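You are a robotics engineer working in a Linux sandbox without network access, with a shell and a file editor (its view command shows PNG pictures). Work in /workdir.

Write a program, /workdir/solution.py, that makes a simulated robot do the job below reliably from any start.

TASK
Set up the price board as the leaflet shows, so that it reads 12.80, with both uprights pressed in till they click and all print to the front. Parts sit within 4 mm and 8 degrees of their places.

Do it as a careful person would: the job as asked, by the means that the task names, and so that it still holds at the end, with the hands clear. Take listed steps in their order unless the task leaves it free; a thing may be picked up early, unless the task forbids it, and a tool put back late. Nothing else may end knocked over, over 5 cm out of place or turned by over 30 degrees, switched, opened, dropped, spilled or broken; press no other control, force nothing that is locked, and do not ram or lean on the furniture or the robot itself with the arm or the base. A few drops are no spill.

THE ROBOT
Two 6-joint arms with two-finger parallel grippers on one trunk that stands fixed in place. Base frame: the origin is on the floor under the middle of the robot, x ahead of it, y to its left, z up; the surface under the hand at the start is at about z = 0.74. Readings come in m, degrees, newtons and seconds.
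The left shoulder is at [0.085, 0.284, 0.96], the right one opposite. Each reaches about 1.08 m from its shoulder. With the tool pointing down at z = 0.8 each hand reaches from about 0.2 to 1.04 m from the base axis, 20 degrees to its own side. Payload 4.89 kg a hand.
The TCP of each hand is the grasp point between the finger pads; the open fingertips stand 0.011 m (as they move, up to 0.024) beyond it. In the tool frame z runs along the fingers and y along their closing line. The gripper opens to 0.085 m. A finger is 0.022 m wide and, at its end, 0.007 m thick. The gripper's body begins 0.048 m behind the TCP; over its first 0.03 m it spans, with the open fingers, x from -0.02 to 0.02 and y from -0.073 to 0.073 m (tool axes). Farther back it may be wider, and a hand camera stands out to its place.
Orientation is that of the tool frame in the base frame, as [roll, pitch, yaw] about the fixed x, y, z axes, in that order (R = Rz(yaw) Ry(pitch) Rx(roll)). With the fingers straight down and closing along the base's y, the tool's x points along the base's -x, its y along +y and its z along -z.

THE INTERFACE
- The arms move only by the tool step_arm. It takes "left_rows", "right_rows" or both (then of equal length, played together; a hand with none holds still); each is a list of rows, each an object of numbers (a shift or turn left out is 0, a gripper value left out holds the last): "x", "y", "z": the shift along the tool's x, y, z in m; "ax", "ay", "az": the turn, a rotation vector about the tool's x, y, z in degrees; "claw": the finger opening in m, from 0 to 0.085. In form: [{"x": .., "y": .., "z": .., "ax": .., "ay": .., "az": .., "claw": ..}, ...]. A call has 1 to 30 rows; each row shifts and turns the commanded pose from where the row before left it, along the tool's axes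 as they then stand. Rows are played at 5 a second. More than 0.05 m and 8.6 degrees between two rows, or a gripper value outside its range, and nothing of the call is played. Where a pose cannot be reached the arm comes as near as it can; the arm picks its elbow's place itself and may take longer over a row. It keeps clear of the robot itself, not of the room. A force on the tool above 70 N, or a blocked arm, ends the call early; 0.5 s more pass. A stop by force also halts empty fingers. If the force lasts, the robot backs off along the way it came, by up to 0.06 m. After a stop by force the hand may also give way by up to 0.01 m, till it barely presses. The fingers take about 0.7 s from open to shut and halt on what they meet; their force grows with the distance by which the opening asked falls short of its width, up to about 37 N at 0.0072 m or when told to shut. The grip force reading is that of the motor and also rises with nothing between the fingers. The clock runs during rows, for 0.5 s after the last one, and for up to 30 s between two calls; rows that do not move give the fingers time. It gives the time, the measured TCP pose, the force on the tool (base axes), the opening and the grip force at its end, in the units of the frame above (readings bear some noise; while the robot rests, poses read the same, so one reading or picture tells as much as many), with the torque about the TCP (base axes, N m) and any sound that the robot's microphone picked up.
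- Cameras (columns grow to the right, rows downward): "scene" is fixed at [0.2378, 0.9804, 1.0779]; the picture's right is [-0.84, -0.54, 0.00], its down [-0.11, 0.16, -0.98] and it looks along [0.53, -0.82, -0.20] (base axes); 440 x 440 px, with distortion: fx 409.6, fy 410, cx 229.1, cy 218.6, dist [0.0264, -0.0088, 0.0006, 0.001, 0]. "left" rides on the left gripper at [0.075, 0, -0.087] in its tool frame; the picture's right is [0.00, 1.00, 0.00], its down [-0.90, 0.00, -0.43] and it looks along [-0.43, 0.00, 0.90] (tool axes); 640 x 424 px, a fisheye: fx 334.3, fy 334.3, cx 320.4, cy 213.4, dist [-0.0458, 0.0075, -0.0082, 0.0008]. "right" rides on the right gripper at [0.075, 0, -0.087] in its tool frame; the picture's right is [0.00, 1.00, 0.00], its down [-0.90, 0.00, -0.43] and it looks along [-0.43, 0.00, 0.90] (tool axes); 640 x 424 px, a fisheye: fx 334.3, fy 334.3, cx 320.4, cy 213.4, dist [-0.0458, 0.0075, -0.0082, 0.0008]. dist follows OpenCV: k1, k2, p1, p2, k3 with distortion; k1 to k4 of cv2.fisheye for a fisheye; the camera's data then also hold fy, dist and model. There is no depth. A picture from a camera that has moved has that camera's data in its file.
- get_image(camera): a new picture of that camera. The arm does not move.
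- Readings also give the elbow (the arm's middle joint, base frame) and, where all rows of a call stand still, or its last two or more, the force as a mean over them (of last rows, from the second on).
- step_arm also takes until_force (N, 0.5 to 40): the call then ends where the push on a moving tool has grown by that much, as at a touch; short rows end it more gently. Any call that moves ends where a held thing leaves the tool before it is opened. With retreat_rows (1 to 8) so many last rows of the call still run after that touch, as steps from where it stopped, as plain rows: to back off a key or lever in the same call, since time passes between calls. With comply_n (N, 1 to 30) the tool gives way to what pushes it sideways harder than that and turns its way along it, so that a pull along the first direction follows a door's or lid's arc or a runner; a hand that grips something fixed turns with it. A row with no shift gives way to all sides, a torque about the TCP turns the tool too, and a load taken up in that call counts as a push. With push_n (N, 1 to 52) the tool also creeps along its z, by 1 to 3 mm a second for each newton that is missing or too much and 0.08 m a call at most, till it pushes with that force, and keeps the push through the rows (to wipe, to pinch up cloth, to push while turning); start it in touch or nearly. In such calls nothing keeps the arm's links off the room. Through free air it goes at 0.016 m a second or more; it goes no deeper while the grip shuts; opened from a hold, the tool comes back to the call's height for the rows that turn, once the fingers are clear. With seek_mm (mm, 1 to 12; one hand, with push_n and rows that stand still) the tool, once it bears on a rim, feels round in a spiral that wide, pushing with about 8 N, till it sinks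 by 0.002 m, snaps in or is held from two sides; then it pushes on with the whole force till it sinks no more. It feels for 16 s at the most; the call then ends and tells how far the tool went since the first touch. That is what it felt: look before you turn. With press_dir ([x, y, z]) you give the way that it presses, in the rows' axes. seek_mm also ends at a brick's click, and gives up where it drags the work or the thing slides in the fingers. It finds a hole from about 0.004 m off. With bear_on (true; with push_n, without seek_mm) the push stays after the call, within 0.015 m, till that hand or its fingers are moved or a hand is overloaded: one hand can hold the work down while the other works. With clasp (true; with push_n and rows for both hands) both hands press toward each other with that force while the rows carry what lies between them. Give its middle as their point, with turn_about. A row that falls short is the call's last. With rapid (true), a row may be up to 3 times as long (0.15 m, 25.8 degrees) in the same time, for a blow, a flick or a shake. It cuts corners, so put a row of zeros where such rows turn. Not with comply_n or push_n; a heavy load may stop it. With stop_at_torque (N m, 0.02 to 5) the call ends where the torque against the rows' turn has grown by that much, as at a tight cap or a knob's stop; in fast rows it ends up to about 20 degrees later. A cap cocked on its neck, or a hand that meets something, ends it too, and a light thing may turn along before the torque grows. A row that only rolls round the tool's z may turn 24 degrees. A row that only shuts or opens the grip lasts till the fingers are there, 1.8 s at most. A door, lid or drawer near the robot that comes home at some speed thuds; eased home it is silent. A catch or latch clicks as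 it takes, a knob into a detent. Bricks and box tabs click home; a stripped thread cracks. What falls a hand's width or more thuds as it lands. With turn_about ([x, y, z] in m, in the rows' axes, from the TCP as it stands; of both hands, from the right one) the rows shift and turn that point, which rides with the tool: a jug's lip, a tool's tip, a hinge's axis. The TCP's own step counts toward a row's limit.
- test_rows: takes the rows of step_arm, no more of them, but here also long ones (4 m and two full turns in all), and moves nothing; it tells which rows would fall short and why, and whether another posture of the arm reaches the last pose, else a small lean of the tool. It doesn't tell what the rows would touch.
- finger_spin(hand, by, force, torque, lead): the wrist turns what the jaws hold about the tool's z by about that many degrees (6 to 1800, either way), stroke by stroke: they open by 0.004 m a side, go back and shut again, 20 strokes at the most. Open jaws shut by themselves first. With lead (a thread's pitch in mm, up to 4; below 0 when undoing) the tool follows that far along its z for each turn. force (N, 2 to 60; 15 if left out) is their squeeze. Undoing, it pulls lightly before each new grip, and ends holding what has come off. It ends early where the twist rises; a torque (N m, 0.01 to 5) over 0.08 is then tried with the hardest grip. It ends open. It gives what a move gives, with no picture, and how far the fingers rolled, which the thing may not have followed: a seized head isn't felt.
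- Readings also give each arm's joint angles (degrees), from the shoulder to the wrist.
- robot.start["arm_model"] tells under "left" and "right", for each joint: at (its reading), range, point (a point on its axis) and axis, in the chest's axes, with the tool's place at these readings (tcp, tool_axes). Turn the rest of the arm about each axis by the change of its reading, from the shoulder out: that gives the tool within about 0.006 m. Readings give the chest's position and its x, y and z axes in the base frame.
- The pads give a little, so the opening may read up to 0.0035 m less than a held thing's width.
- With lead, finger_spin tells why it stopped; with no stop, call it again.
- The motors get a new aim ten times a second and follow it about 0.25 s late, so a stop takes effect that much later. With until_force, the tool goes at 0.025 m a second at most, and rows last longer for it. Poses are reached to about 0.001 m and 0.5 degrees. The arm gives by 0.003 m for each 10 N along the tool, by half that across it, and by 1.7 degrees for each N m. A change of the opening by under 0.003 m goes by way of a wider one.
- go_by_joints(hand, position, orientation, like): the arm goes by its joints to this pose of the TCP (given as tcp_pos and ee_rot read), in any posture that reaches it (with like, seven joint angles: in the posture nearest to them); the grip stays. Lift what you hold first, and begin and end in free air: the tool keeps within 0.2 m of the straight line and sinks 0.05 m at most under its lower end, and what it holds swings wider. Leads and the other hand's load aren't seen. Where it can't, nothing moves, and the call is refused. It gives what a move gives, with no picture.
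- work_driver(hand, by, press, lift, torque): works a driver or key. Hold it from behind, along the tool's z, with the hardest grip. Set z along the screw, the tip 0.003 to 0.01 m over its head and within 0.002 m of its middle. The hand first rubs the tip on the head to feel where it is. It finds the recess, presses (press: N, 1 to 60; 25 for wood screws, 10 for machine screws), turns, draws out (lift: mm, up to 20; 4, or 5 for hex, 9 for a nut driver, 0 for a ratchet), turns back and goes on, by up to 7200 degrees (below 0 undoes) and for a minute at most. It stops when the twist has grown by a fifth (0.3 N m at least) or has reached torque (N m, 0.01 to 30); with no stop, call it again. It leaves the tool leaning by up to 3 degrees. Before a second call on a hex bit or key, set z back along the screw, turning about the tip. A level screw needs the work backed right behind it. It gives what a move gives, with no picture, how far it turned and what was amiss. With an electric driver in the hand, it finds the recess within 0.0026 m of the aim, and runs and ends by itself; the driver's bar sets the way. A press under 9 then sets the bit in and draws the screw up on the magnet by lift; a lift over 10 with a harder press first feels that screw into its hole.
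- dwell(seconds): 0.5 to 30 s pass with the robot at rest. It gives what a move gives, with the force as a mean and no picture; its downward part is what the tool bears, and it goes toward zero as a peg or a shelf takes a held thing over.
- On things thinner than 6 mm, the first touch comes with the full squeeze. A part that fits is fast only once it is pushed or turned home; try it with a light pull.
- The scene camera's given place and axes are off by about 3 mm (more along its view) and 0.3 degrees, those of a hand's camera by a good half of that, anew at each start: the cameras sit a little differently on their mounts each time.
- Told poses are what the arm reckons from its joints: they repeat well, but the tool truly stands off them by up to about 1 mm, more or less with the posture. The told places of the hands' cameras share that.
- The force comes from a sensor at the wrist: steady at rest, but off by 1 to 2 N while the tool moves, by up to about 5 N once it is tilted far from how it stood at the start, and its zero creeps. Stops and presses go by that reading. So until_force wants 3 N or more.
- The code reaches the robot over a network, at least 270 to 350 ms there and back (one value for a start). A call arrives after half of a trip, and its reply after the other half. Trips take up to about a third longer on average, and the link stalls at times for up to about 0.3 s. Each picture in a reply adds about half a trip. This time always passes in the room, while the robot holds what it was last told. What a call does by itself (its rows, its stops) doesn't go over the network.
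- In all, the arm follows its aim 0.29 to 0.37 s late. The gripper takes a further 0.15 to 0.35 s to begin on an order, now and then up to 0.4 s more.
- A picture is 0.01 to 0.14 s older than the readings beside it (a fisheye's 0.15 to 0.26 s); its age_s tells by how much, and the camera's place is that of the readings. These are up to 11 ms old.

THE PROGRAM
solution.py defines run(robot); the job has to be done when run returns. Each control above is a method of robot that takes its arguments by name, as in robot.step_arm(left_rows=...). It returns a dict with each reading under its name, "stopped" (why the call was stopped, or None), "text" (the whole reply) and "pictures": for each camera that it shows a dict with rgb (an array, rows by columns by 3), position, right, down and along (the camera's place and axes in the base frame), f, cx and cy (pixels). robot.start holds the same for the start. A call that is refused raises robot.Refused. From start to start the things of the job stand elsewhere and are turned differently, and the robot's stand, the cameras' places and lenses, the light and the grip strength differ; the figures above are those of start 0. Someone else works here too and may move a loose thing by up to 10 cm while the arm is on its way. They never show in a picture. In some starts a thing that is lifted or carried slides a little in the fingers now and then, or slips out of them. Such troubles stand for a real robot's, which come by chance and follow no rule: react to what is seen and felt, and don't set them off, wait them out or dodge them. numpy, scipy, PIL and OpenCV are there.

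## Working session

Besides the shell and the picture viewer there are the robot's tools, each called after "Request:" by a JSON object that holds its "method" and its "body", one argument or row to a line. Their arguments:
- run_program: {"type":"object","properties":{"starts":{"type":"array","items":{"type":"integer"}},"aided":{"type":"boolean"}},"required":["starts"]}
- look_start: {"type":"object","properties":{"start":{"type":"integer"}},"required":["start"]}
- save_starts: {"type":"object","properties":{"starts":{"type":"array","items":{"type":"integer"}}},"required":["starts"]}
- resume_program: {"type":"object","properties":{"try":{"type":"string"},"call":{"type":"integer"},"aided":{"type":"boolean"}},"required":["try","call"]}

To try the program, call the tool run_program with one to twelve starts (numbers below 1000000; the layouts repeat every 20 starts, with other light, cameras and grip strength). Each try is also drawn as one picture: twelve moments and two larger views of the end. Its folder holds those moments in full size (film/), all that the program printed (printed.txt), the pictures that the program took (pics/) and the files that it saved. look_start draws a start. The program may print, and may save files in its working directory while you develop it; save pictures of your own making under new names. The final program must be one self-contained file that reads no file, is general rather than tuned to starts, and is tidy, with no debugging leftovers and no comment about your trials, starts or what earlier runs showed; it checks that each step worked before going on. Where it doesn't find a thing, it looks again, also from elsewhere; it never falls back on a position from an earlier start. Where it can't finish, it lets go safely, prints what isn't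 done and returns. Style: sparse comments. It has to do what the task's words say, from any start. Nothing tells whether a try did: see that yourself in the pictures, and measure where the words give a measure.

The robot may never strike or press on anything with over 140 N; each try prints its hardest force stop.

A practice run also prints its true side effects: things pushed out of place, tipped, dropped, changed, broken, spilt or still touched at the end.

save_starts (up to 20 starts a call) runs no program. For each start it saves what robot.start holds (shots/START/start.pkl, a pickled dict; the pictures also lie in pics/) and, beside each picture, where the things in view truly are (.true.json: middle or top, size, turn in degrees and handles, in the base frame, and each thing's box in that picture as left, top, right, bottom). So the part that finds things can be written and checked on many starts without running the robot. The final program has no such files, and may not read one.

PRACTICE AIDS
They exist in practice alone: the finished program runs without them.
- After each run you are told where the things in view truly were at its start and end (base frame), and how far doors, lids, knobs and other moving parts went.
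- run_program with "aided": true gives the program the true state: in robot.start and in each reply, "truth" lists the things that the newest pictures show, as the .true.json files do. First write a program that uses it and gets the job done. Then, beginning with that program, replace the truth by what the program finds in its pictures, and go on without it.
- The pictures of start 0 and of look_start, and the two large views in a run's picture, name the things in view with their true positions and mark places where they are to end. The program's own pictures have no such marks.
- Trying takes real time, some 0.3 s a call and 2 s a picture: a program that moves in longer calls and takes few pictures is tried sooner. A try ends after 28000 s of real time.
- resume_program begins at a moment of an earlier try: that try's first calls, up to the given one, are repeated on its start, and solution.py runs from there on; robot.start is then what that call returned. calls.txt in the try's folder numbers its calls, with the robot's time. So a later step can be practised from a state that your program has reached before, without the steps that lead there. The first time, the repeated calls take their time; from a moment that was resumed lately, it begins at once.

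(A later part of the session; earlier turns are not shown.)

```bash
cd /workdir; cat src/h_find.py src/i_hold.py
```

```text
# ---------------------------------------------------------------- finding a part that has fallen

class Finder:
    """Takes pictures of the table before a part is lifted, and finds the part by what has changed in them."""

    def __init__(self, table):
        self.table, self.rig = table, table.rig
        self.before, self.vacated, self.oriented = [], None, True

    def tour(self):
        views, middle = [], self.table.middle()
        for eye, aim, yaw in (((0.1, 0.38), (0.1, 0.1), -90), ((-0.22, 0.18), (0.08, 0.14), 0)):
            self.table.arrange({hand: self.rig.viewpoint(hand, middle + (eye[0], eye[1] * hand.side, 0.44),
                                                         middle + (aim[0], aim[1] * hand.side, 0), yaw * hand.side)
                                for hand in self.rig.hands})
            views += [self.rig.look(hand) for hand in self.rig.hands]
        return views

    def refresh(self, views):
        """Brings the places of the large things up to date. Gives those that were not made out."""
        table = self.table
        return [thing for thing in (table.base, table.figure_rack, table.frame_rack, table.rail)
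                if not (thing.carrier or thing.lost or thing.fallen)
                and not (table.confirm(thing, views) or table.find(thing, views, thing.pose[:3, 3]))]

    def remember(self, part):
        self.before = self.tour()
        for thing in self.refresh(self.before):
            self.table.locate(thing, self.rig.left if thing is self.table.figure_rack else self.rig.right)
        self.vacated, self.oriented = (part.pose, part.shape), part.sightings is None

    def close_views(self, pose, shape):
        """Three pictures of the shape at this pose, from near and from different sides."""
        table, views, sides = self.table, [], []
        target, points = apply(pose, shape.middle), apply(pose, shape.skin[::len(shape.skin) // 30]) + 0.004 * UP
        hands = sorted(self.rig.hands, key=lambda hand: hand.side * (table.middle()[1] - target[1]))
        stances = lattice((0.22, 0.3, 0.37), hands, (55, 75)) + lattice((0.25, 0.35, 0.45), hands, (40, 27))
        bearings = (0, -80, 80, -40, 40, -60, 60, -125, 125)
        for least, (distance, hand, rise), bearing in lattice((0.7, 0.35), stances, bearings):
            bearing *= hand.side
            side = turn(y=rise, z=bearing)[:3, 0]
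            eye = target - distance * side
            hidden = [solid.hides(apply(inv(T), eye), apply(inv(T), points)) for T, solid in table.solids()]
            if np.any(hidden, axis=0).mean() > 1 - least or any(side @ other > 0.93 for other in sides):
                continue
            goals = [self.rig.viewpoint(hand, eye, target, yaw) for yaw in (np.clip(bearing, -90, 90), 0)]
            if any(table.room(hand, goal, arms=False) > 0.012 and table.visit(hand, goal) for goal in goals):
                views.append(self.rig.look(hand))
                sides.append(side)
                if len(views) == 3:
                    break
        return views

    def rough_poses(self, part, views, likely):
        """The region score, and groups of poses near which the part may be, the most telling first."""
        table, shape, rng = self.table, part.shape, self.table.rng
        probes = [Probe(view, table.solids()) for view in views]
        changes = [change_map(probe, before, table.z, self.vacated) for probe, before in zip(probes, self.before)]
        region, above = region_scorer(probes, changes, shape), support_scorer([], shape, table.z)
        groups = [np.array(poses) for poses in (likely[:1], likely[1:]) if poses]
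        for _ in range(3):
            rest = region_scorer(probes, changes, shape)
            starts = fallen_poses(probes, changes, shape, table.z, table.holds, rng)
            if len(starts):
                poses = climb(lambda P: rest(P) + 0.002 * above(P), starts, 8, shape.middle, 60)[1]
                spots = carry(poses, shape.middle[None])[:, 0]
                groups.append(poses[np.linalg.norm(spots - spots[0], axis=1) < 0.05])
                changes = [change - np.maximum(change, 0) * covered(probe.view, poses[0], shape)
                           for probe, change in zip(probes, changes)]
        edges, found = edge_scorer(probes, shape), []
        for group in groups:
            starts = np.vstack([group, scatter(np.repeat(group, 600 // len(group), axis=0), 3, shape.middle, rng)])
            scores, poses = climb(lambda P: edges(P) + 10 * region(P) + 0.3 * above(P).clip(-1, 0),
                                  starts, 2.5, shape.middle, 15, 8)
            if table.holds(apply(poses[0], shape.middle)):
                found.append((scores[0], np.vstack([poses, group])))
        return region, [group for _, group in sorted(found, key=lambda item: -item[0])]

    def pin_down(self, part, views, region, poses, likely):
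        """The body that best suits the near pictures, starting from these poses. At a likely pose a slot holds it."""
        table, shape, likely = self.table, part.shape, np.array(likely)
        near = [solid for solid in table.solids() if gap(poses[0], shape, *solid) < FAR]
        probes = [Probe(view, table.solids()) for view in views]
        looks, outline = part_scorer(probes, part, poses[0]), edge_scorer(probes, shape, 3)
        support = support_scorer(near, shape, table.z)

        def score(P):
            off = carry(P, shape.middle[None]) - carry(likely, shape.middle[None])[:, 0]
            slotted = (np.linalg.norm(off * (1, 1, 0.35), axis=-1) < 0.004).any(1)
            return looks(P) + 10 * region(P) + 1.5 * support(P) * ~slotted

        swings = 0.06 / np.hypot(np.roll(shape.size, 1), np.roll(shape.size, 2)) / DEG
        wide = scatter(np.repeat(poses[:1], 6000, axis=0), (8, 8, 8, *swings), shape.middle, table.rng)
        wide = climb(lambda P: outline(P) + 10 * region(P), wide, 6, shape.middle, 150)[1]
        close = scatter(np.repeat(poses, 1500 // len(poses), axis=0), 4, shape.middle, table.rng)
        likely_near = [pose for pose in likely if gap(poses[0], shape, pose, shape) < 0.01]
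        rivals = [climb(score, np.array([*poses, *likely_near, *wide[:20], *close]), 2.5, shape.middle, 40, 12)[1][0]]
        for pose in rolled(rivals[0], shape) if shape in MARKS else ():
            starts = scatter(np.tile(pose, (700, 1, 1)), (4, 4, 4, 2, 2, 2), shape.middle, table.rng)
            rivals.append(climb(score, starts, 2, shape.middle, 9, 8)[1][0])
        bodies = [Body(shape, pose, (2,) * 6, shift(*shape.middle), reach=4) for pose in rivals]
        results = [(body, table.measure(views, {part: body})) for body in bodies]
        return max(results, key=lambda result: result[0].seen * result[0].match)

    def seek(self, part, likely=()):
        """Finds the part. Near where it stood, or near one of the likely poses, it is taken to be turned as there."""
        table, shape = self.table, part.shape
        likely = [self.vacated[0], *likely]
        table.doubts = [(pose, shape) for pose in likely]
        views = self.tour()
        self.refresh(views)
        region, groups = self.rough_poses(part, views, likely)
        results = []
        for group in groups:
            table.doubts = [(pose, shape) for pose in likely + [group[0]]]
            views = self.close_views(group[0], shape)
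            if len(views) > 1:
                results.append(self.pin_down(part, views, region, group, likely))
                if results[-1][0].match > 0.75 and results[-1][0].seen > 30:
                    break
        body, views = max(results, key=lambda result: result[0].match * min(result[0].seen, 30), default=(None, None))
        if not body or body.match < 0.6 or body.seen < 20:
            raise Trouble(f'the {part.name} fell and was not found again')
        part.pose, part.lost, part.fallen, table.doubts = body.pose, False, True, []
        part.sightings = [(view, body.pose) for view in views]
        for pose, way in lattice(likely if self.oriented else likely[1:], turnings(shape)):
            if np.all(np.less(apart(body.pose @ way, pose), (0.035, 12))):
                part.pose, part.sightings = body.pose @ way, None


# ---------------------------------------------------------------- taking parts up and passing them between the hands

STANDOFF = 65
HANDOVER_COST = 4
PUSH_GAP = 0.007


@dataclasses.dataclass
class Grip:
    """The tool's pose in a part's frame. `feels`: the fingertips end at the far face and feel for what is under it."""
    pose: np.ndarray
    width: float
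    cost: float
    feels: bool


@functools.lru_cache(None)
def grips(shape):
    """All the ways to pinch one of the shape's boxes."""
    found, axes = [], np.eye(3)
    pad = np.array(lattice(np.linspace(-10, 10, 11), np.linspace(-35, -1, 18))) * MM
    tilts = (0, -15, 15, -30, 30, -48, 48)
    for box, (a, u, v), side, tilt in lattice(shape.boxes, itertools.permutations(range(3)), (1, -1), tilts):
        size, middle = box[1] - box[0], box.mean(0)
        if size[a] > 0.076 or shape is STAR and 0.03 < size[a] < 0.06:
            continue
        along = side * axes[v] * np.cos(tilt * DEG) + axes[u] * np.sin(tilt * DEG)
        frame = np.c_[np.cross(axes[a], along), axes[a], along]
        points, corner = pad @ frame[:, ::2].T, 0.011 * abs(np.sin(tilt * DEG))
        depths = {0.031 + corner / 2, 0.024, 0.018, 0.011, min(size[v] - 0.5 * MM, 0.018)}
        for depth, offset in lattice(sorted(depths), np.array((0, -12, 12, -24, 24, -45, 45, -80, 80)) * MM):
            tip = side * axes[v] * (depth - corner - size[v] / 2)
            inside = np.abs(tip + points)[:, v] < size[v] / 2
            if abs(offset) > max(size[u] / 2 - 0.006, 0) or not inside.any():
                continue
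            tip[u] = offset - points[inside, u].mean()
            touch = np.all(np.abs(tip + points) <= size / 2, axis=1)
            pose = shift(*middle + tip - along * tip_depth(size[a]))
            pose[:3, :3] = frame
            if touch.any() and points[touch].dot(along).max() > -0.02 \
                    and gripper_shape(size[a] + 0.006).nearest(apply(inv(pose), shape.skin)) > 0.002:
                lever = np.linalg.norm(middle + tip + points[touch].mean(0) - shape.middle)
                cost = size[a] / 0.03 + lever / 0.025 + (lever / 0.07) ** 2
                cost = cost + 3 * (1 - np.sqrt(touch.mean())) + abs(tilt) / 90
                found += [Grip(pose @ turn(z=flip), size[a], cost, abs(depth - size[v]) < 0.002) for flip in (0, 180)]
    if shape is STAR:
        spins = [at(z=56) @ turn(y=angle) @ at(z=-56) for angle in (-44, -22, 22, 44)]
        found += [dataclasses.replace(grip, pose=spin @ grip.pose) for grip in found for spin in spins
                  if grip.width > 0.06 and abs(grip.pose[1, 2]) > 0.6]
    return found


def strain(hand, tools):
    """How awkward these poses of the tool are for this arm: least when it points down, its camera outward or back."""
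    x, z = tools[..., :3, 0], tools[..., :3, 2]
    return 3 * (1 + z[..., 2]) + 2 * np.maximum(hand.side * z[..., 1], 0) + 2 * np.maximum(-z[..., 0], 0) \
        + 0.8 * np.abs(z[..., 1]) + 0.3 * (1 + x[..., 0]) ** 2 - 0.1 * hand.side * x[..., 1]


def compatible(first, second):
    """Whether two hands can hold a part with these grips, and come and go."""
    shapes = [gripper_shape(min(grip.width + 0.014, OPEN)) for grip in (first, second)]
    return all(gap(first.pose @ at(z=-a), shapes[0], second.pose @ at(z=-b), shapes[1]) > 0.003
               for a, b in ((0, 0), (0, 20), (20, 0), (0, 45), (45, 0)))


class Handler:
    def __init__(self, table, finder):
        self.table, self.rig, self.finder = table, table.rig, finder

    def holder(self, part):
        return part.carrier if part.carrier in self.rig.hands else None

    def hold_on(self, part):
        return Grip(inv(part.offset), part.carrier.holds, 0, False)

    def after_slip(self, part):
        """The part's place is unknown, and the hands go up."""
        part.lose()
        for hand in self.rig.hands:
            hand.holds = 0.0
        self.rig.move({hand: [at(z=50) @ hand.aim] for hand in self.rig.hands})

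    def opening(self, hand, part, grip, pose):
        """The finger opening with which the hand can get to this grip and lift the part; None if it can't."""
        tool = pose @ grip.pose @ at(z=-1.5 * grip.feels)
        path = [tool, tool @ at(z=-STANDOFF), tool, at(z=45) @ tool]
        for width in np.minimum(grip.width + np.array((0.022, 0.012, 0.007)), OPEN):
            if self.table.passable(hand, path, 0.0015, width=width, but=[part], arms=False):
                return width
        return None

    def likely_grips(self, part, pose):
        """The (hand, grip) pairs that are in reach and seem free if the part lies at this pose."""
        table, options = self.table, np.array(grips(part.shape))
        tools = pose @ np.array([grip.pose for grip in options])
        reached = np.array([hand.reaches(tools) & (tools[:, 2, 2] < -0.3) for hand in self.rig.hands])
        solids = [solid for solid in table.solids(but=[part]) if gap(pose, part.shape, *solid) < FAR]
        for width in {grip.width for grip in options}:
            some = reached.any(0) & [grip.width == width for grip in options]
            corners = np.vstack([lattice(*box.T) for box in gripper_shape(min(width + 0.007, OPEN)).boxes])
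            points = carry(tools[some] @ at(z=-1.5), corners)
            rooms = [points[..., 2] - table.z] + [shape.distance(apply(inv(T), points)) for T, shape in solids]
            reached[:, some] &= np.min(rooms, axis=(0, 2)) > 0.001
        return [(hand, grip) for hand, good in zip(self.rig.hands, reached) for grip in options[good]]

    def choices(self, part, merit):
        """(hand, grip, opening) to take the part with, best first. `merit` gives a grip's (cost, check) in use."""
        options = []
        for hand, grip in self.likely_grips(part, part.pose):
            tool = part.pose @ grip.pose
            cost = grip.cost + strain(hand, tool) + 4 * max(hand.side * (self.table.middle()[1] - tool[1, 3]), 0)
            cost += sum(3 * np.all(np.less(apart(tool, miss), (0.03, 20))) for miss in part.misses)
            extra, check = merit(hand, grip)
            options.append((cost + HANDOVER_COST, hand, grip, None))
            if extra < HANDOVER_COST:
                options.append((cost + extra, hand, grip, check))
        for _, hand, grip, check in sorted(options, key=lambda option: option[0]):
            opening = self.opening(hand, part, grip, part.pose)
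            if opening and (check is None or check()):
                yield hand, grip, opening

    def slides(self, part):
        """Clear shifts of a lying part: first the short ones after which it can be gripped, then the longest."""
        table, shape, options = self.table, part.shape, []
        solids, middle = table.obstacles(but=[part]), apply(part.pose, shape.middle)

        def clear(move):
            way = move / np.linalg.norm(move)
            poses = (shift(*move + (play * np.cross(UP, way) + 1.5 * UP) * MM) @ part.pose for play in (0, -2, 2))
            return table.holds(middle + move + 0.1 * way) \
                and any(all(gap(pose, shape, *solid) > 0 for solid in solids) for pose in poses)

        for bearing in yaw_of(part.pose @ turn(y=90 * (abs(part.pose[2, 0]) > 0.7))) + np.arange(0, 360, 90):
            moves = list(itertools.takewhile(clear, np.outer(np.arange(0.015, 0.17, 0.015), turn(z=bearing)[:3, 0])))
            for move in moves[::-3]:
                pose, length = shift(*move) @ part.pose, np.linalg.norm(move)
                likely = self.likely_grips(part, pose)
                tried = [likely[i] for i in table.rng.permutation(len(likely))[:8]]
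                free = sum(bool(self.opening(hand, part, grip, pose)) for hand, grip in tried)
                worth = np.log(1 + min(free * len(likely) / len(tried), 40)) + 3 - 8 * length if free else 8 * length
                x, y, _ = end = middle + move
                worth -= 40 * max(x - 0.9, 0) + 4 * abs(y - table.middle()[1])
                if not free:
                    worth -= sum(max(3 - 20 * np.linalg.norm(end - spot), 0) for spot in part.pushed_from)
                options.append((worth + 0.3 * table.rng.random(), move))
        return [move for _, move in sorted(options, key=lambda option: -option[0])]

    def pushes(self, part, move):
        """(hand, tool pose) pairs that put the shut fingertips just behind the part, the least leaning first."""
        way, skin = move / np.linalg.norm(move), apply(part.pose, part.shape.skin)
        rear = skin[skin @ way < (skin @ way).min() + 0.002]
        spot = rear.mean(0) + 0.002 * UP - PUSH_GAP * way
        hands = sorted(self.rig.hands, key=lambda hand: hand.side * (self.table.middle()[1] - spot[1]))
        fingers = np.array(lattice((-0.011, 0.011), (-0.007, 0.007), tip_depth(0) - np.arange(0, 0.03, 0.003)))
        leans = lattice([0], [0], (90, -90, 0, 180)) + list(self.table.rng.uniform(-1, 1, (1200, 3)) * (55, 58, 180))
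        for (aside, ahead, roll), hand in lattice(sorted(leans, key=lambda lean: np.hypot(*lean[:2])), hands):
            tool = turn(aside, ahead, np.arctan2(way[1], way[0]) / DEG) @ DOWN @ turn(z=roll)
            points = apply(tool, fingers)
            tip = points[points[:, 2] < points[:, 2].min() + 0.5 * MM].mean(0)
            level = points[points[:, 2] - tip[2] < np.ptp(rear[:, 2]) + MM]
            yield hand, shift(*spot - tip - way * ((level - tip) @ way).max()) @ tool

    def nudge(self, part):
        """Pushes a lying part by its edge to where it can be gripped."""
        table, rig = self.table, self.rig
        for move, hand, tool in ((move, *push) for move in self.slides(part)[:8] for push in self.pushes(part, move)):
            run_up = PUSH_GAP * move / np.linalg.norm(move)
            path = [at(z=40) @ tool, tool, shift(*move + run_up) @ tool, shift(*move) @ at(z=40) @ tool]
            if table.passable(hand, path, 0.0015, width=0.0, but=[part], arms=False):
                hand.claw = 0.0
                if table.visit(hand, path[0]):
                    break
        else:
            raise Trouble(f'the {part.name} lies where it cannot be gripped')
        part.pushed_from.append(apply(part.pose, part.shape.middle))
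        if rig.go(hand, at(z=-10) @ tool, step=0.004, until_force=6):
            rig.go(hand, at(z=0.7) @ hand.aim, settle=1)
        end = shift(*move + run_up) @ hand.aim
        for _ in range(3):
            if not rig.go(hand, end, step=0.005, until_force=3.5):
                break
        rig.go(hand, shift(*-run_up) @ at(z=3) @ hand.aim, shift(*-run_up) @ at(z=45) @ hand.aim)
        part.lose()

    def close_on(self, hand, part, grip):
        """From the standoff: goes in and grips. Backs off again and tells False if that fails."""
        rig, opening = self.rig, hand.claw
        tool = part.pose @ grip.pose
        rig.go(hand, tool @ at(z=5 - STANDOFF) @ hand.lag(), settle=1)
        growth = (tip_depth(grip.width + 0.006) - tip_depth(opening)) / MM
        goal = tool @ at(z=(growth + 5.5) * grip.feels)
        touched = rig.go(hand, goal @ hand.lag(), step=0.005, until_force=7)
        if not touched or (inv(tool) @ hand.pose)[2, 3] > -0.004:
            if grip.feels or touched:
                rig.go(hand, hand.aim @ at(z=-growth - 0.2), settle=1)
            rig.grip(hand, 0.0)
            if abs(hand.width - grip.width) < max(0.0025, 0.1 * grip.width) and hand.width > 0.0015:
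                return True
            rig.grip(hand, opening)
        rig.go(hand, hand.aim @ at(z=-STANDOFF), step=0.02)
        return False

    def take(self, part, merit, prepare=None):
        """One try at taking the part from where it stands or lies. Tells whether there is a way to get at it."""
        table, rig = self.table, self.rig
        planned, source = part.pose, part.carrier or part
        for hand, grip, opening in itertools.islice(self.choices(part, merit), 6):
            if part.fallen or not (prepare and prepare(hand, grip)):
                table.park(rig.other(hand))
            hand.claw = opening
            if table.visit(hand, planned @ grip.pose @ at(z=-STANDOFF)):
                break
        else:
            return False
        if not table.confirm(source, [rig.look(hand)]) and not part.fallen:
            table.locate(source, hand)
        if apart(planned, part.pose)[0] > 0.008:
            return True
        if apart(hand.aim, part.pose @ grip.pose)[0] > 0.08:
            table.travel(hand, part.pose @ grip.pose @ at(z=-STANDOFF), opening)
        if self.close_on(hand, part, grip):
            part.carrier, part.offset, hand.holds = hand, inv(grip.pose), hand.width
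            for _ in range(4):
                if rig.go(hand, at(z=42) @ hand.aim, step=0.012) or table.room(hand, hand.aim, arms=False) > 0.004:
                    break
        else:
            part.misses.append(part.pose @ grip.pose)
            part.lose()
        return True

    def release(self, part, carrier):
        hand = part.carrier
        part.pass_to(carrier)
        claw, hand.holds = min(hand.holds + 0.014, OPEN), 0.0
        self.rig.grip(hand, claw)
        self.rig.go(hand, hand.aim @ at(z=-STANDOFF), step=0.015)

    def lay(self, part, pose):
        """Lowers the held part at this pose till it touches, and lets go."""
        hand = part.carrier
        self.table.travel(hand, at(z=50) @ pose @ inv(part.offset))
        self.rig.go(hand, at(z=-60) @ hand.aim, step=0.005, until_force=6)
        self.release(part, None)

    def measure_part(self, part, views, poses=(), others=(), trust=1.1):
        """Fits the part from these poses, or as held and perhaps slid, with the other things' bodies.
        Stores the poses and gives the views if it was made out."""
        play, pivot, results = (2,) * 6, np.eye(4), []
        if self.holder(part):
            play, pivot = (3, 1, 3, 0.7, 3, 0.7), inv(part.offset)
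            probes = [Probe(view, self.table.solids(but=[part])) for view in views]
            poses = [part.pose, slide_search(probes, part)]
        for pose in poses:
            bodies = {thing: copy.copy(body) for thing, body in dict(others).items()}
            bodies[part] = Body(part.shape, pose, play, pivot, reach=6)
            fitted = self.table.measure(views, bodies)
            results.append((part.credit(bodies[part], fitted) * (1 if results else trust), bodies, fitted))
        credit, bodies, fitted = max(results, key=lambda result: result[0])
        if not credit or any(body.match < 0.42 for body in bodies.values()):
            return None
        for thing, body in bodies.items():
            thing.pose = body.pose
        return fitted

    def meet(self, part, visits):
        """Holds the part out and brings the other hand near it. A visit is (cost, pose in the part's frame, opening).
        Returns the index of the one that was made."""
        table, rig, giver = self.table, self.rig, part.carrier
        taker, held = rig.other(giver), inv(part.offset)
        costs, poses, openings = map(np.array, zip(*visits))
        index = table.rng.integers(len(visits), size=100000)
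        spots = table.rng.uniform((-0.1, -0.25, 0.12), (0.22, 0.25, 0.45), (len(index), 3))
        places = random_turns(len(index), table.rng)
        places[:, :3, 3] = table.middle() + spots
        places = places @ shift(*-part.shape.middle)
        gives, takes = places @ held, places @ poses[index]
        costs = costs[index] + strain(giver, gives) + strain(taker, takes) + np.abs(spots - (0.14, 0, 0)) @ (4, 3, 6)
        order = np.argsort(np.where(giver.reaches(gives) & taker.reaches(takes), costs, np.inf))
        table.park(taker)
        for k in order[:600]:
            if table.passable(giver, [gives[k], gives[k] @ at(z=-STANDOFF)], 0.03):
                with giver.supposing(gives[k]):
                    path, taker.claw = [takes[k], takes[k] @ at(z=-STANDOFF)], openings[index[k]]
                    free = table.passable(taker, path, 0.002, width=taker.claw, but=[part])
                    way = free and table.route(taker, path[1])
                if way and table.drive(giver, table.route(giver, gives[k])) and table.drive(taker, way):
                    return index[k]
                table.park(taker)
        raise Trouble(f'the hands cannot meet with the {part.name}')

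    def sight_held(self, part):
        """Measures the part that is held out, with both cameras."""
        views = self.measure_part(part, [self.rig.look(hand) for hand in self.rig.hands])
        if views and part.sightings is not None:
            part.sightings += [(view, part.pose) for view in views]

    def recognise(self, part):
        """Settles which way a part is turned if its sightings tell. Else gives the turnings to be looked at."""
        if part.sightings is None:
            return []
        ways = turnings(part.shape)
        scores = [[likeness(mark, view, pose @ way) for mark in part.marks for view, pose in part.sightings[-8:]]
                  for way in ways]
        best = np.array([max((s for s in row if s is not None), default=-1) for row in scores])
        if best.max() > max(0.62 - 0.01 * len(part.sightings), np.sort(best)[-2] + 0.15):
            part.offset, part.sightings = part.offset @ ways[best.argmax()], None
            return []
        known = np.array([sum(s is not None for s in row) for row in scores]) - 5 * np.maximum(best, 0)
        return [way for way, share in zip(ways, known) if share < known.min() + 0.5 or share == 0]

    def inspect(self, part):
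        """Shows the held part to the other hand's camera till it is known which way it is turned."""
        table, viewer, held = self.table, self.rig.other(part.carrier), self.hold_on(part)
        for lap in range(5):
            ways = self.recognise(part)
            if not ways:
                return
            visits = []
            for way, mark, lean, bearing in lattice(ways, part.marks, (20, 45), np.arange(0, 360, 45) + 20 * lap):
                points, normal = apply(way, mark.points[::7]), way[:3, :3] @ mark.normal
                facing = Rotation.align_vectors([-normal], [UP])[0].as_rotvec()
                frame = twist(np.r_[points.mean(0), facing])
                camera = frame @ turn(z=bearing) @ turn(x=lean) @ shift(z=-0.15)
                eye = apply(inv(held.pose), camera[:3, 3])
                hidden = gripper_shape(held.width).hides(eye, apply(inv(held.pose), points))
                if hidden.mean() < 0.35:
                    visits += [(lean / 30 + 4 * hidden.mean() + 2 * table.rng.random() * bool(lap),
                                camera @ turn(z=roll) @ inv(viewer.mount), OPEN) for roll in (0, 90, 180, 270)]
            self.meet(part, visits)
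            self.sight_held(part)
        if self.recognise(part):
            raise Trouble(f'it cannot be seen which way the {part.name} is turned')

    def hand_over(self, part, merit):
        """Passes the part to the other hand: into a grip that serves, else into one from which that can be had."""
        rig, giver, held = self.rig, part.carrier, self.hold_on(part)
        taker = rig.other(giver)

        def serving(hand):
            options = sorted(((*merit(hand, grip), grip) for grip in grips(part.shape)), key=lambda o: o[0] + o[2].cost)
            return ((cost + grip.cost, grip) for cost, check, grip in options if cost < HANDOVER_COST and check())

        offers = list(itertools.islice(((cost, grip) for cost, grip in serving(taker) if compatible(held, grip)), 16))
        if not offers:
            goals = [grip for _, grip in itertools.islice(serving(giver), 8)]
            offers = ((grip.cost, grip) for grip in sorted(grips(part.shape), key=lambda grip: grip.cost)
                      if compatible(held, grip) and any(compatible(grip, goal) for goal in goals))
            offers = list(itertools.islice(offers, 30))
        grip = offers[self.meet(part, [(cost, grip.pose, min(grip.width + 0.016, OPEN)) for cost, grip in offers])][1]
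        planned = part.pose
        self.sight_held(part)
        if apart(planned, part.pose)[0] > 0.003 and not compatible(self.hold_on(part), grip):
            return
        if self.close_on(taker, part, grip):
            claw, giver.holds = min(giver.holds + 0.012, OPEN), 0.0
            part.carrier, part.offset, taker.holds = taker, inv(grip.pose), taker.width
            rig.grip(giver, claw)
            rig.go(giver, giver.aim @ at(z=-STANDOFF), step=0.015)
```

```bash
cd /workdir; cat src/j_fit.py src/k_run.py
```

```text
# ---------------------------------------------------------------- fitting the parts

PRICE = '1280'
SEAT = 16
UPRIGHT_TOP = SEAT + 200
HOVER = 12


@dataclasses.dataclass
class Fitting:
    """Where a part goes (mm, in the base's frame), and from where that is watched: (bearing, rise, distance)."""
    part: Thing
    seat: tuple
    mouth: float
    eyes: list
    leeway: float = 6
    clicks: bool = False
    clicked: bool = False
    stuck: bool = False
    hand: Hand = None

    @property
    def depth(self):
        return self.mouth - self.seat[2]

    def high(self, grip):
        """The height over the seat at which the part is clear of it, however far it has slid in this grip."""
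        return self.depth + 15 + max(sag(grip.pose, np.eye(4), self.part.shape) / MM, 30)


class Fitter:
    def __init__(self, table):
        self.table, self.rig = table, table.rig
        self.finder = Finder(table)
        self.handler = Handler(table, self.finder)

    def learn_prints(self, rack, hand):
        """Notes the print of the plates in a rack."""
        table = self.table
        for bearing, aim in lattice((0, 15, -15), (-0.02, 0.12)):
            view = table.overlook(hand, apply(rack.pose, (0, aim, 0.04)), (bearing,), 0.2)
            if view is None or not table.confirm(rack, [view]):
                table.locate(rack, hand)
                continue
            for part in [part for part in table.on(rack) if not part.marks]:
                width, thickness, height = part.shape.size / MM
                low = 30 if part is table.star else 16 * (rack is table.figure_rack)
                points = face_points((0, -thickness / 2, (low + height) / 2), (width - 6, 0, height - low - 6))
                points = points[part.shape.distance(points) < MM]
                seen = view.clear(apply(part.pose, points), table.solids(but=[part]))
                if seen.mean() > 0.8:
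                    points = points[seen]
                    part.marks = [Mark(points, np.array([0, -1, 0]), shades(view, apply(part.pose, points)))]
            if all(part.marks for part in table.on(rack)):
                return
        raise Trouble(f'the {rack.name} could not be seen from near')

    def read_tiles(self):
        """The tiles by their figures."""
        tiles = self.table.tiles
        lines = [np.vstack([np.linspace(a, b, 30) for stroke in strokes for a, b in zip(stroke, stroke[1:])])
                 for strokes in STROKES.values()]
        marks = [tile.marks[0] for tile in tiles]
        inks = [[np.exp(-cdist(mark.points[:, ::2] / MM, line).min(1) ** 2 / 12) for mark in marks] for line in lines]
        scores = np.array([[np.corrcoef(ink, -mark.shades[:, 1])[0, 1] for ink, mark in zip(row, marks)]
                           for row in inks])
        order = linear_sum_assignment(-scores)[1]
        if scores[range(len(lines)), order].min() < 0.5:
            raise Trouble('the figures could not be read')
        for figure, i in zip(STROKES, order):
            tiles[i].name = f'tile {figure}'
        return {figure: tiles[i] for figure, i in zip(STROKES, order)}

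    def fittings(self):
        """The leaflet's steps, in their order."""
        table, tiles = self.table, self.read_tiles()
        low, side = [(25, 25, 230), (40, 30, 230), (10, 20, 250)], [(75, 25, 265), (90, 28, 280), (60, 25, 300)]
        front, near = [(12, 15, 270), (25, 20, 270), (0, 25, 270)], [(20, 22, 230), (35, 25, 230), (5, 25, 250)]
        row = zip([tiles[figure] for figure in PRICE] + [table.unit], SLOTS)
        return [Fitting(tile, (x, STRIP_Y, SEAT), STRIP_TOP, low) for tile, x in row][::-1] \
            + [Fitting(upright, (x, SOCKET_Y, SEAT), SOCKET_TOP, side, clicks=True)
               for upright, x in zip(table.uprights, (SOCKET_X, -SOCKET_X))] \
            + [Fitting(part, (0, SOCKET_Y, z), UPRIGHT_TOP, front)
               for part, z in ((table.name_panel, 84), (table.offer_panel, 158), (table.rail, UPRIGHT_TOP - 16))] \
            + [Fitting(table.star, (0, SOCKET_Y, UPRIGHT_TOP - 10), UPRIGHT_TOP + 6, near, leeway=10)]

    def seat(self, job):
        return self.table.base.pose @ at(*job.seat)

    def twin(self, job, hand, grip):
        """The part's turn about its height, if it has no front, that makes this grip easiest at the seat."""
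        ways = [turn()] + [turn(z=180)] * (job.part.shape in MARKS)
        return min(ways, key=lambda way: strain(hand, self.seat(job) @ way @ grip.pose))

    def merit(self, job, hand, grip, need=0.002):
        """The cost of fitting the part with this grip, and a function that checks that it can be done."""
        if job.part.sightings is not None or grip.width > 2 * job.part.shape.size.min():
            return np.inf, None
        tool = self.seat(job) @ self.twin(job, hand, grip) @ grip.pose
        path = [tool, tool @ at(z=-STANDOFF), tool, at(z=job.high(grip)) @ tool]
        options = dict(width=grip.width + 0.014, but=[job.part], arms=False)
        return strain(hand, tool), lambda: self.table.passable(hand, path, need, **options)

    def serves(self, job, hand, grip):
        cost, check = self.merit(job, hand, grip, -0.001)
        return cost < HANDOVER_COST + 1 and check()

    def eye_pose(self, hand, target, bearing, rise, distance):
        """The tool pose for a look at the target from the board's front, this far round to the hand's own side."""
        bearing = yaw_of(self.table.base.pose) - FACING - bearing * hand.side
        eye = target + turn(y=rise, z=bearing)[:3, :3] @ (-distance * MM, 0, 0)
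        return self.rig.viewpoint(hand, eye, target + 0.03 * UP, bearing)

    def watch(self, job, hand, grip=None, choice=0):
        """Brings the other hand's camera to where it sees the part go in, out of the way of a hand with this grip."""
        table, observer = self.table, self.rig.other(hand)
        target = apply(table.base.pose, np.multiply((*job.seat[:2], job.mouth), MM))
        tools = [self.seat(job) @ at(z=z) @ self.twin(job, hand, grip) @ grip.pose
                 for z in ((job.depth + HOVER, job.high(grip), 0) if grip else ())]
        eyes = job.eyes[choice % len(job.eyes):] + job.eyes[:choice % len(job.eyes)]
        for eye in eyes + lattice((50, 75, 100, 0), (25, 40), (280, 340)):
            goal = self.eye_pose(observer, target, *eye)
            sightline = np.array([(goal @ observer.mount)[:3, 3], target])
            clear = observer.reaches(goal) and not any(
                gripper_shape(grip.width).hides(*np.split(apply(inv(tool), sightline), 2))[0] for tool in tools[:1])
            for tool in tools:
                with hand.supposing(tool):
                    clear = clear and table.room(observer, goal, OPEN) > 0.012
            if clear and apart(goal, observer.aim)[0] < 0.01:
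                return True
            observer.claw = OPEN
            if clear and table.visit(observer, goal):
                return True
        return False

    def prepare(self, job, hand, grip):
        return self.serves(job, hand, grip) and self.watch(job, hand, grip)

    def sight(self, job, trust=1.1):
        """Measures the part and what it goes into with both cameras. Tells whether all of them were made out."""
        others = {self.table.base: self.table.steady_base()}
        views = [self.rig.look(hand) for hand in self.rig.hands]
        return bool(self.handler.measure_part(job.part, views, [job.part.pose, self.seat(job)], others, trust))

    def offset(self, job):
        """The part's bottom corners from the seat's: the greatest way aside, and the heights of its two ends, in mm."""
        half = job.part.shape.size[0] / 2
        ends = np.array([(-half, 0, 0), (half, 0, 0)])
        off = (apply(inv(self.seat(job)) @ job.part.pose, ends) - ends) / MM
        return np.linalg.norm(off[:, :2], axis=1).max(), off[:, 2]

    def engaged(self, job, slack=1.0):
        aside, heights = self.offset(job)
        return aside < job.leeway * slack and heights.max() < job.depth - 4 \
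            and apart(self.seat(job), job.part.pose)[1] < 1.8 * job.leeway * slack

    def bring(self, job, height, force):
        """Moves the held part to this height over its seat. Tells whether something stopped it."""
        hand = job.part.carrier
        goal = self.seat(job) @ at(z=height) @ inv(job.part.offset) @ hand.lag()
        return self.rig.go(hand, goal, step=0.005, spin=2, until_force=force)

    def line_up(self, job, attempt):
        """Carries the held part to just over its seat. Tells whether it is seen there."""
        table, rig, handler, part = self.table, self.rig, self.handler, job.part
        hand = part.carrier
        part.offset = part.offset @ self.twin(job, hand, handler.hold_on(part))
        grip = handler.hold_on(part)
        if not self.watch(job, hand, grip, attempt):
            table.park(rig.other(hand))
        table.travel(hand, self.seat(job) @ at(z=job.high(grip)) @ grip.pose)
        if not self.watch(job, hand, grip, attempt):
            raise Trouble('its place cannot be watched')
        if not self.sight(job):
            handler.sight_held(part)
            if not table.confirm(table.base, [rig.look(rig.other(hand))]):
                table.locate(table.base, rig.other(hand))
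            return False
        for _ in range(3 * self.serves(job, hand, handler.hold_on(part))):
            if self.bring(job, job.depth + HOVER, 8):
                rig.go(hand, at(z=20) @ hand.aim)
            if not self.sight(job):
                return False
            aside, heights = self.offset(job)
            if aside < 2 and np.abs(heights - job.depth - HOVER).max() < 4:
                return True
        return False

    def insert(self, job):
        """Lets the part in from just over its seat, and lets go. It stays in the hand if it doesn't enter."""
        rig, hand = self.rig, job.part.carrier
        rig.clicked = False
        stopped = self.bring(job, job.depth + 4, 8)
        for depth in (11, 32)[:1 + (job.depth > 50)]:
            stopped = stopped or self.bring(job, job.depth - depth, 10)
            if not (self.sight(job, 1.4) and self.engaged(job) or rig.clicked):
                rig.go(hand, at(z=depth + 25) @ hand.aim, step=0.01)
                return
        if stopped:
            rig.go(hand, at(z=-self.offset(job)[1].max() - 5) @ hand.aim, step=0.003, until_force=12)
        else:
            self.bring(job, -5, 10)
        if job.clicks and not rig.clicked:
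            rig.go(hand, at(z=-12) @ hand.aim, step=0.003, until_force=20)
        job.clicked, job.stuck, job.hand = job.clicks and rig.clicked, False, hand
        rig.go(hand, at(z=max(hand.force[2], 0) * 0.3) @ hand.aim, settle=1)
        self.handler.release(job.part, self.table.base)

    def press(self, job, hand):
        """Presses on the part's top with the shut fingers, at its higher end."""
        table, rig, part = self.table, self.rig, job.part
        heights = self.offset(job)[1]
        x = np.clip((heights[1] - heights[0]) * 30, -70, 70) * (part.shape.size[0] > 0.2)
        top = apply(part.pose, (x * MM, 0, part.shape.bounds[1, 2]))
        tools = [shift(*top) @ turn(z=yaw_of(table.base.pose) + yaw) @ DOWN @ shift(z=-tip_depth(0))
                 for yaw in (0, 180, 90, -90)]
        table.park(rig.other(hand))
        for tool in sorted(tools, key=lambda tool: apart(tool, hand.aim)[1]):
            if table.passable(hand, [at(z=z) @ tool for z in (-heights.max(), 30)], 0.001, width=0.0, but=[part]):
                table.travel(hand, at(z=30) @ tool, 0.0)
                rig.clicked = False
                rig.go(hand, at(z=-heights.max() - 12) @ tool, step=0.003, until_force=25 if job.clicks else 14)
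                job.clicked |= job.clicks and rig.clicked
                rig.go(hand, at(z=50) @ tool)
                rig.grip(hand, 0.02)
                return

    def finish(self, job):
        """Looks at the part that was let go, and presses it home if need be. Tells whether it sits."""
        part, hand = job.part, job.hand or self.rig.right
        part.pass_to(self.table.base)
        for presses in range(4):
            seen = not presses and self.sight(job)
            seen = seen or any(self.watch(job, hand, None, k) and self.sight(job) for k in range(2))
            if not seen or not self.engaged(job):
                job.stuck = part.fallen
                part.lose()
                return False
            height = self.offset(job)[1].max()
            if job.clicked or height < (3.5 if presses else 2.8) and (presses or not job.clicks):
                return True
            if presses < 3:
                self.press(job, hand)
        job.stuck = True
        return False

    def join(self, job):
        """An upright or the rail sits without play, and helps from now on to measure the board."""
        if job.part.shape in (UPRIGHT, RAIL):
            job.part.pose = self.seat(job)
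            self.table.frame.append(job.part)

    def fit_part(self, job):
        handler, part = self.handler, job.part
        merit, problems, attempts = functools.partial(self.merit, job), ['it did not go in'], itertools.count()
        self.finder.remember(part)
        for _ in range(50):
            hand = handler.holder(part)
            try:
                if part.lost:
                    self.finder.seek(part, [self.seat(job) @ at(z=z) for z in np.arange(0, job.depth, 15)])
                    handler.recognise(part)
                elif not hand and part.sightings is None and self.engaged(job, 2) and not job.stuck:
                    if self.finish(job):
                        return self.join(job)
                elif not hand:
                    if not handler.take(part, merit, functools.partial(self.prepare, job)):
                        self.make_room(part)
                elif part.sightings is not None:
                    handler.inspect(part)
                elif not self.serves(job, hand, handler.hold_on(part)):
                    handler.hand_over(part, merit)
                elif self.line_up(job, next(attempts)):
                    self.insert(job)
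            except Dropped:
                handler.after_slip(part)
            except Trouble as trouble:
                problems.append(trouble)
                if len(problems) > 5:
                    break
                if part.fallen and not handler.holder(part):
                    part.lose()
        raise Trouble(f'the {part.name} is not fitted: {problems[-1]}')

    def make_room(self, part):
        """For a part that the fingers can't get at: takes the loose rail away from it, or else pushes it aside."""
        table, rail = self.table, self.table.rail
        if part is not rail and rail.carrier is None and gap(part.pose, part.shape, rail.pose, RAIL) < 0.025:
            for lane in RAIL_LANES:
                home = table.frame_rack.pose @ at(0, lane, RACK_TOP)
                if gap(part.pose, part.shape, home, RAIL) > 0.025:
                    self.clear_rail(lane)
                    return self.finder.remember(part)
        if not (part.fallen or part is rail):
            raise Trouble(f'the {part.name} stands where it cannot be gripped')
        self.handler.nudge(part)

    def clear_rail(self, lane=RAIL_LANES[0]):
        """Lays the top rail on the frame rack, out of the way."""
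        table, handler, rail = self.table, self.handler, self.table.rail
        home = table.frame_rack.pose @ at(0, lane, RACK_TOP) @ shift(*RAIL.middle)

        def place():
            swing = turn(z=wrap(yaw_of(home) - yaw_of(rail.pose), 180))
            return shift(*home[:3, 3]) @ swing @ shift(*-apply(rail.pose, RAIL.middle)) @ rail.pose

        def merit(hand, grip):
            path = [at(z=z) @ place() @ grip.pose for z in (3, 50)]
            return 0, lambda: table.passable(hand, path, 0.001, width=0.04, but=[rail], arms=False)

        self.finder.remember(rail)
        for _ in range(12):
            try:
                if rail.lost:
                    self.finder.seek(rail)
                elif not handler.holder(rail):
                    if not handler.take(rail, merit):
                        handler.nudge(rail)
                else:
                    handler.lay(rail, place())
                    return self.finder.seek(rail) if rail.fallen else table.locate(rail, self.rig.right)
            except Dropped:
                handler.after_slip(rail)
            except Trouble:
                if handler.holder(rail):
                    self.put_down(rail)
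        raise Trouble('the top rail could not be moved out of the way')

    def misplaced(self, jobs):
        """Looks at the whole board from the front. Gives the parts that are not seen in their places."""
        table, rig = self.table, self.rig
        target = apply(table.base.pose, (0, 0, 0.14))
        for hand in rig.hands:
            table.park(hand)
        for hand in rig.hands:
            goals = (self.eye_pose(hand, target, *eye) for eye in lattice((30, 45, 60), (20, 35), (360, 300)))
            hand.claw = OPEN
            any(table.drive(hand, table.route(hand, goal)) for goal in goals)
        plates = [job.part for job in jobs if job.part.prints()]
        bodies = {part: Body(part.shape, part.pose, (1.5,) * 6, reach=4) for part in plates}
        board = bodies[table.base] = table.steady_base()
        views = table.measure([rig.look(hand) for hand in rig.hands], bodies)
        table.base.pose = board.pose

        def sits(job):
            if job.part in table.frame:
                return board.match > 0.42
            job.part.pose = pose = bodies[job.part].pose
            shown = max(likeness(mark, view, pose) or 0 for mark in job.part.prints() for view in views)
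            return shown > 0.4 and self.engaged(job) and self.offset(job)[1].max() < 4

        return [job.part for job in jobs if not sits(job)]

    def put_down(self, part):
        """Lays the held part on the table near the board."""
        table = self.table
        for x, yaw in lattice((0.18, 0.12, 0.24, -0.12), (0, 90, -90, 180)):
            pose = shift(*table.middle() + (x, 0, 0)) @ turn(z=yaw) @ DOWN @ part.offset
            try:
                return self.handler.lay(part, shift(z=table.z - apply(pose, part.shape.skin)[:, 2].min()) @ pose)
            except Dropped:
                return self.handler.after_slip(part)
            except Trouble:
                continue
        hand = part.carrier
        self.rig.go(hand, shift(z=table.z - hand.aim[2, 3]) @ hand.aim, step=0.005, until_force=6)
        self.handler.release(part, None)

    def let_go(self):
        """Puts down whatever is still held, and takes the hands away."""
        for hand in self.rig.hands:
            for part in self.table.on(hand):
                self.put_down(part)
        self.table.arrange({hand: self.table.parking(hand) for hand in self.rig.hands})


# ---------------------------------------------------------------- the job

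def place_base(table, fitter):
    mover = BaseMover(table)
    for _ in range(14):
        if mover.in_place():
            return
        if mover.rail_in_the_way():
            fitter.clear_rail()
        else:
            mover.step()
    raise Trouble('the base could not be turned to the front')


def run(robot):
    table = Table(Rig(robot))
    fitter = Fitter(table)
    undone = ['all parts']
    try:
        table.survey()
        place_base(table, fitter)
        fitter.learn_prints(table.figure_rack, table.rig.left)
        fitter.learn_prints(table.frame_rack, table.rig.right)
        jobs = fitter.fittings()
        for i, job in enumerate(jobs):
            undone = [job.part.name for job in jobs[i:]]
            fitter.fit_part(job)
        undone = []
        undone = [part.name for part in fitter.misplaced(jobs)]
    except Exception as trouble:
        print('Stopped:', trouble)
    if table.edge is not None:
        try:
            fitter.let_go()
        except Exception as trouble:
            print('The hands are not clear:', trouble)
    print('Not in place: ' + ', '.join(undone) if undone else 'The price board is set up.')
```

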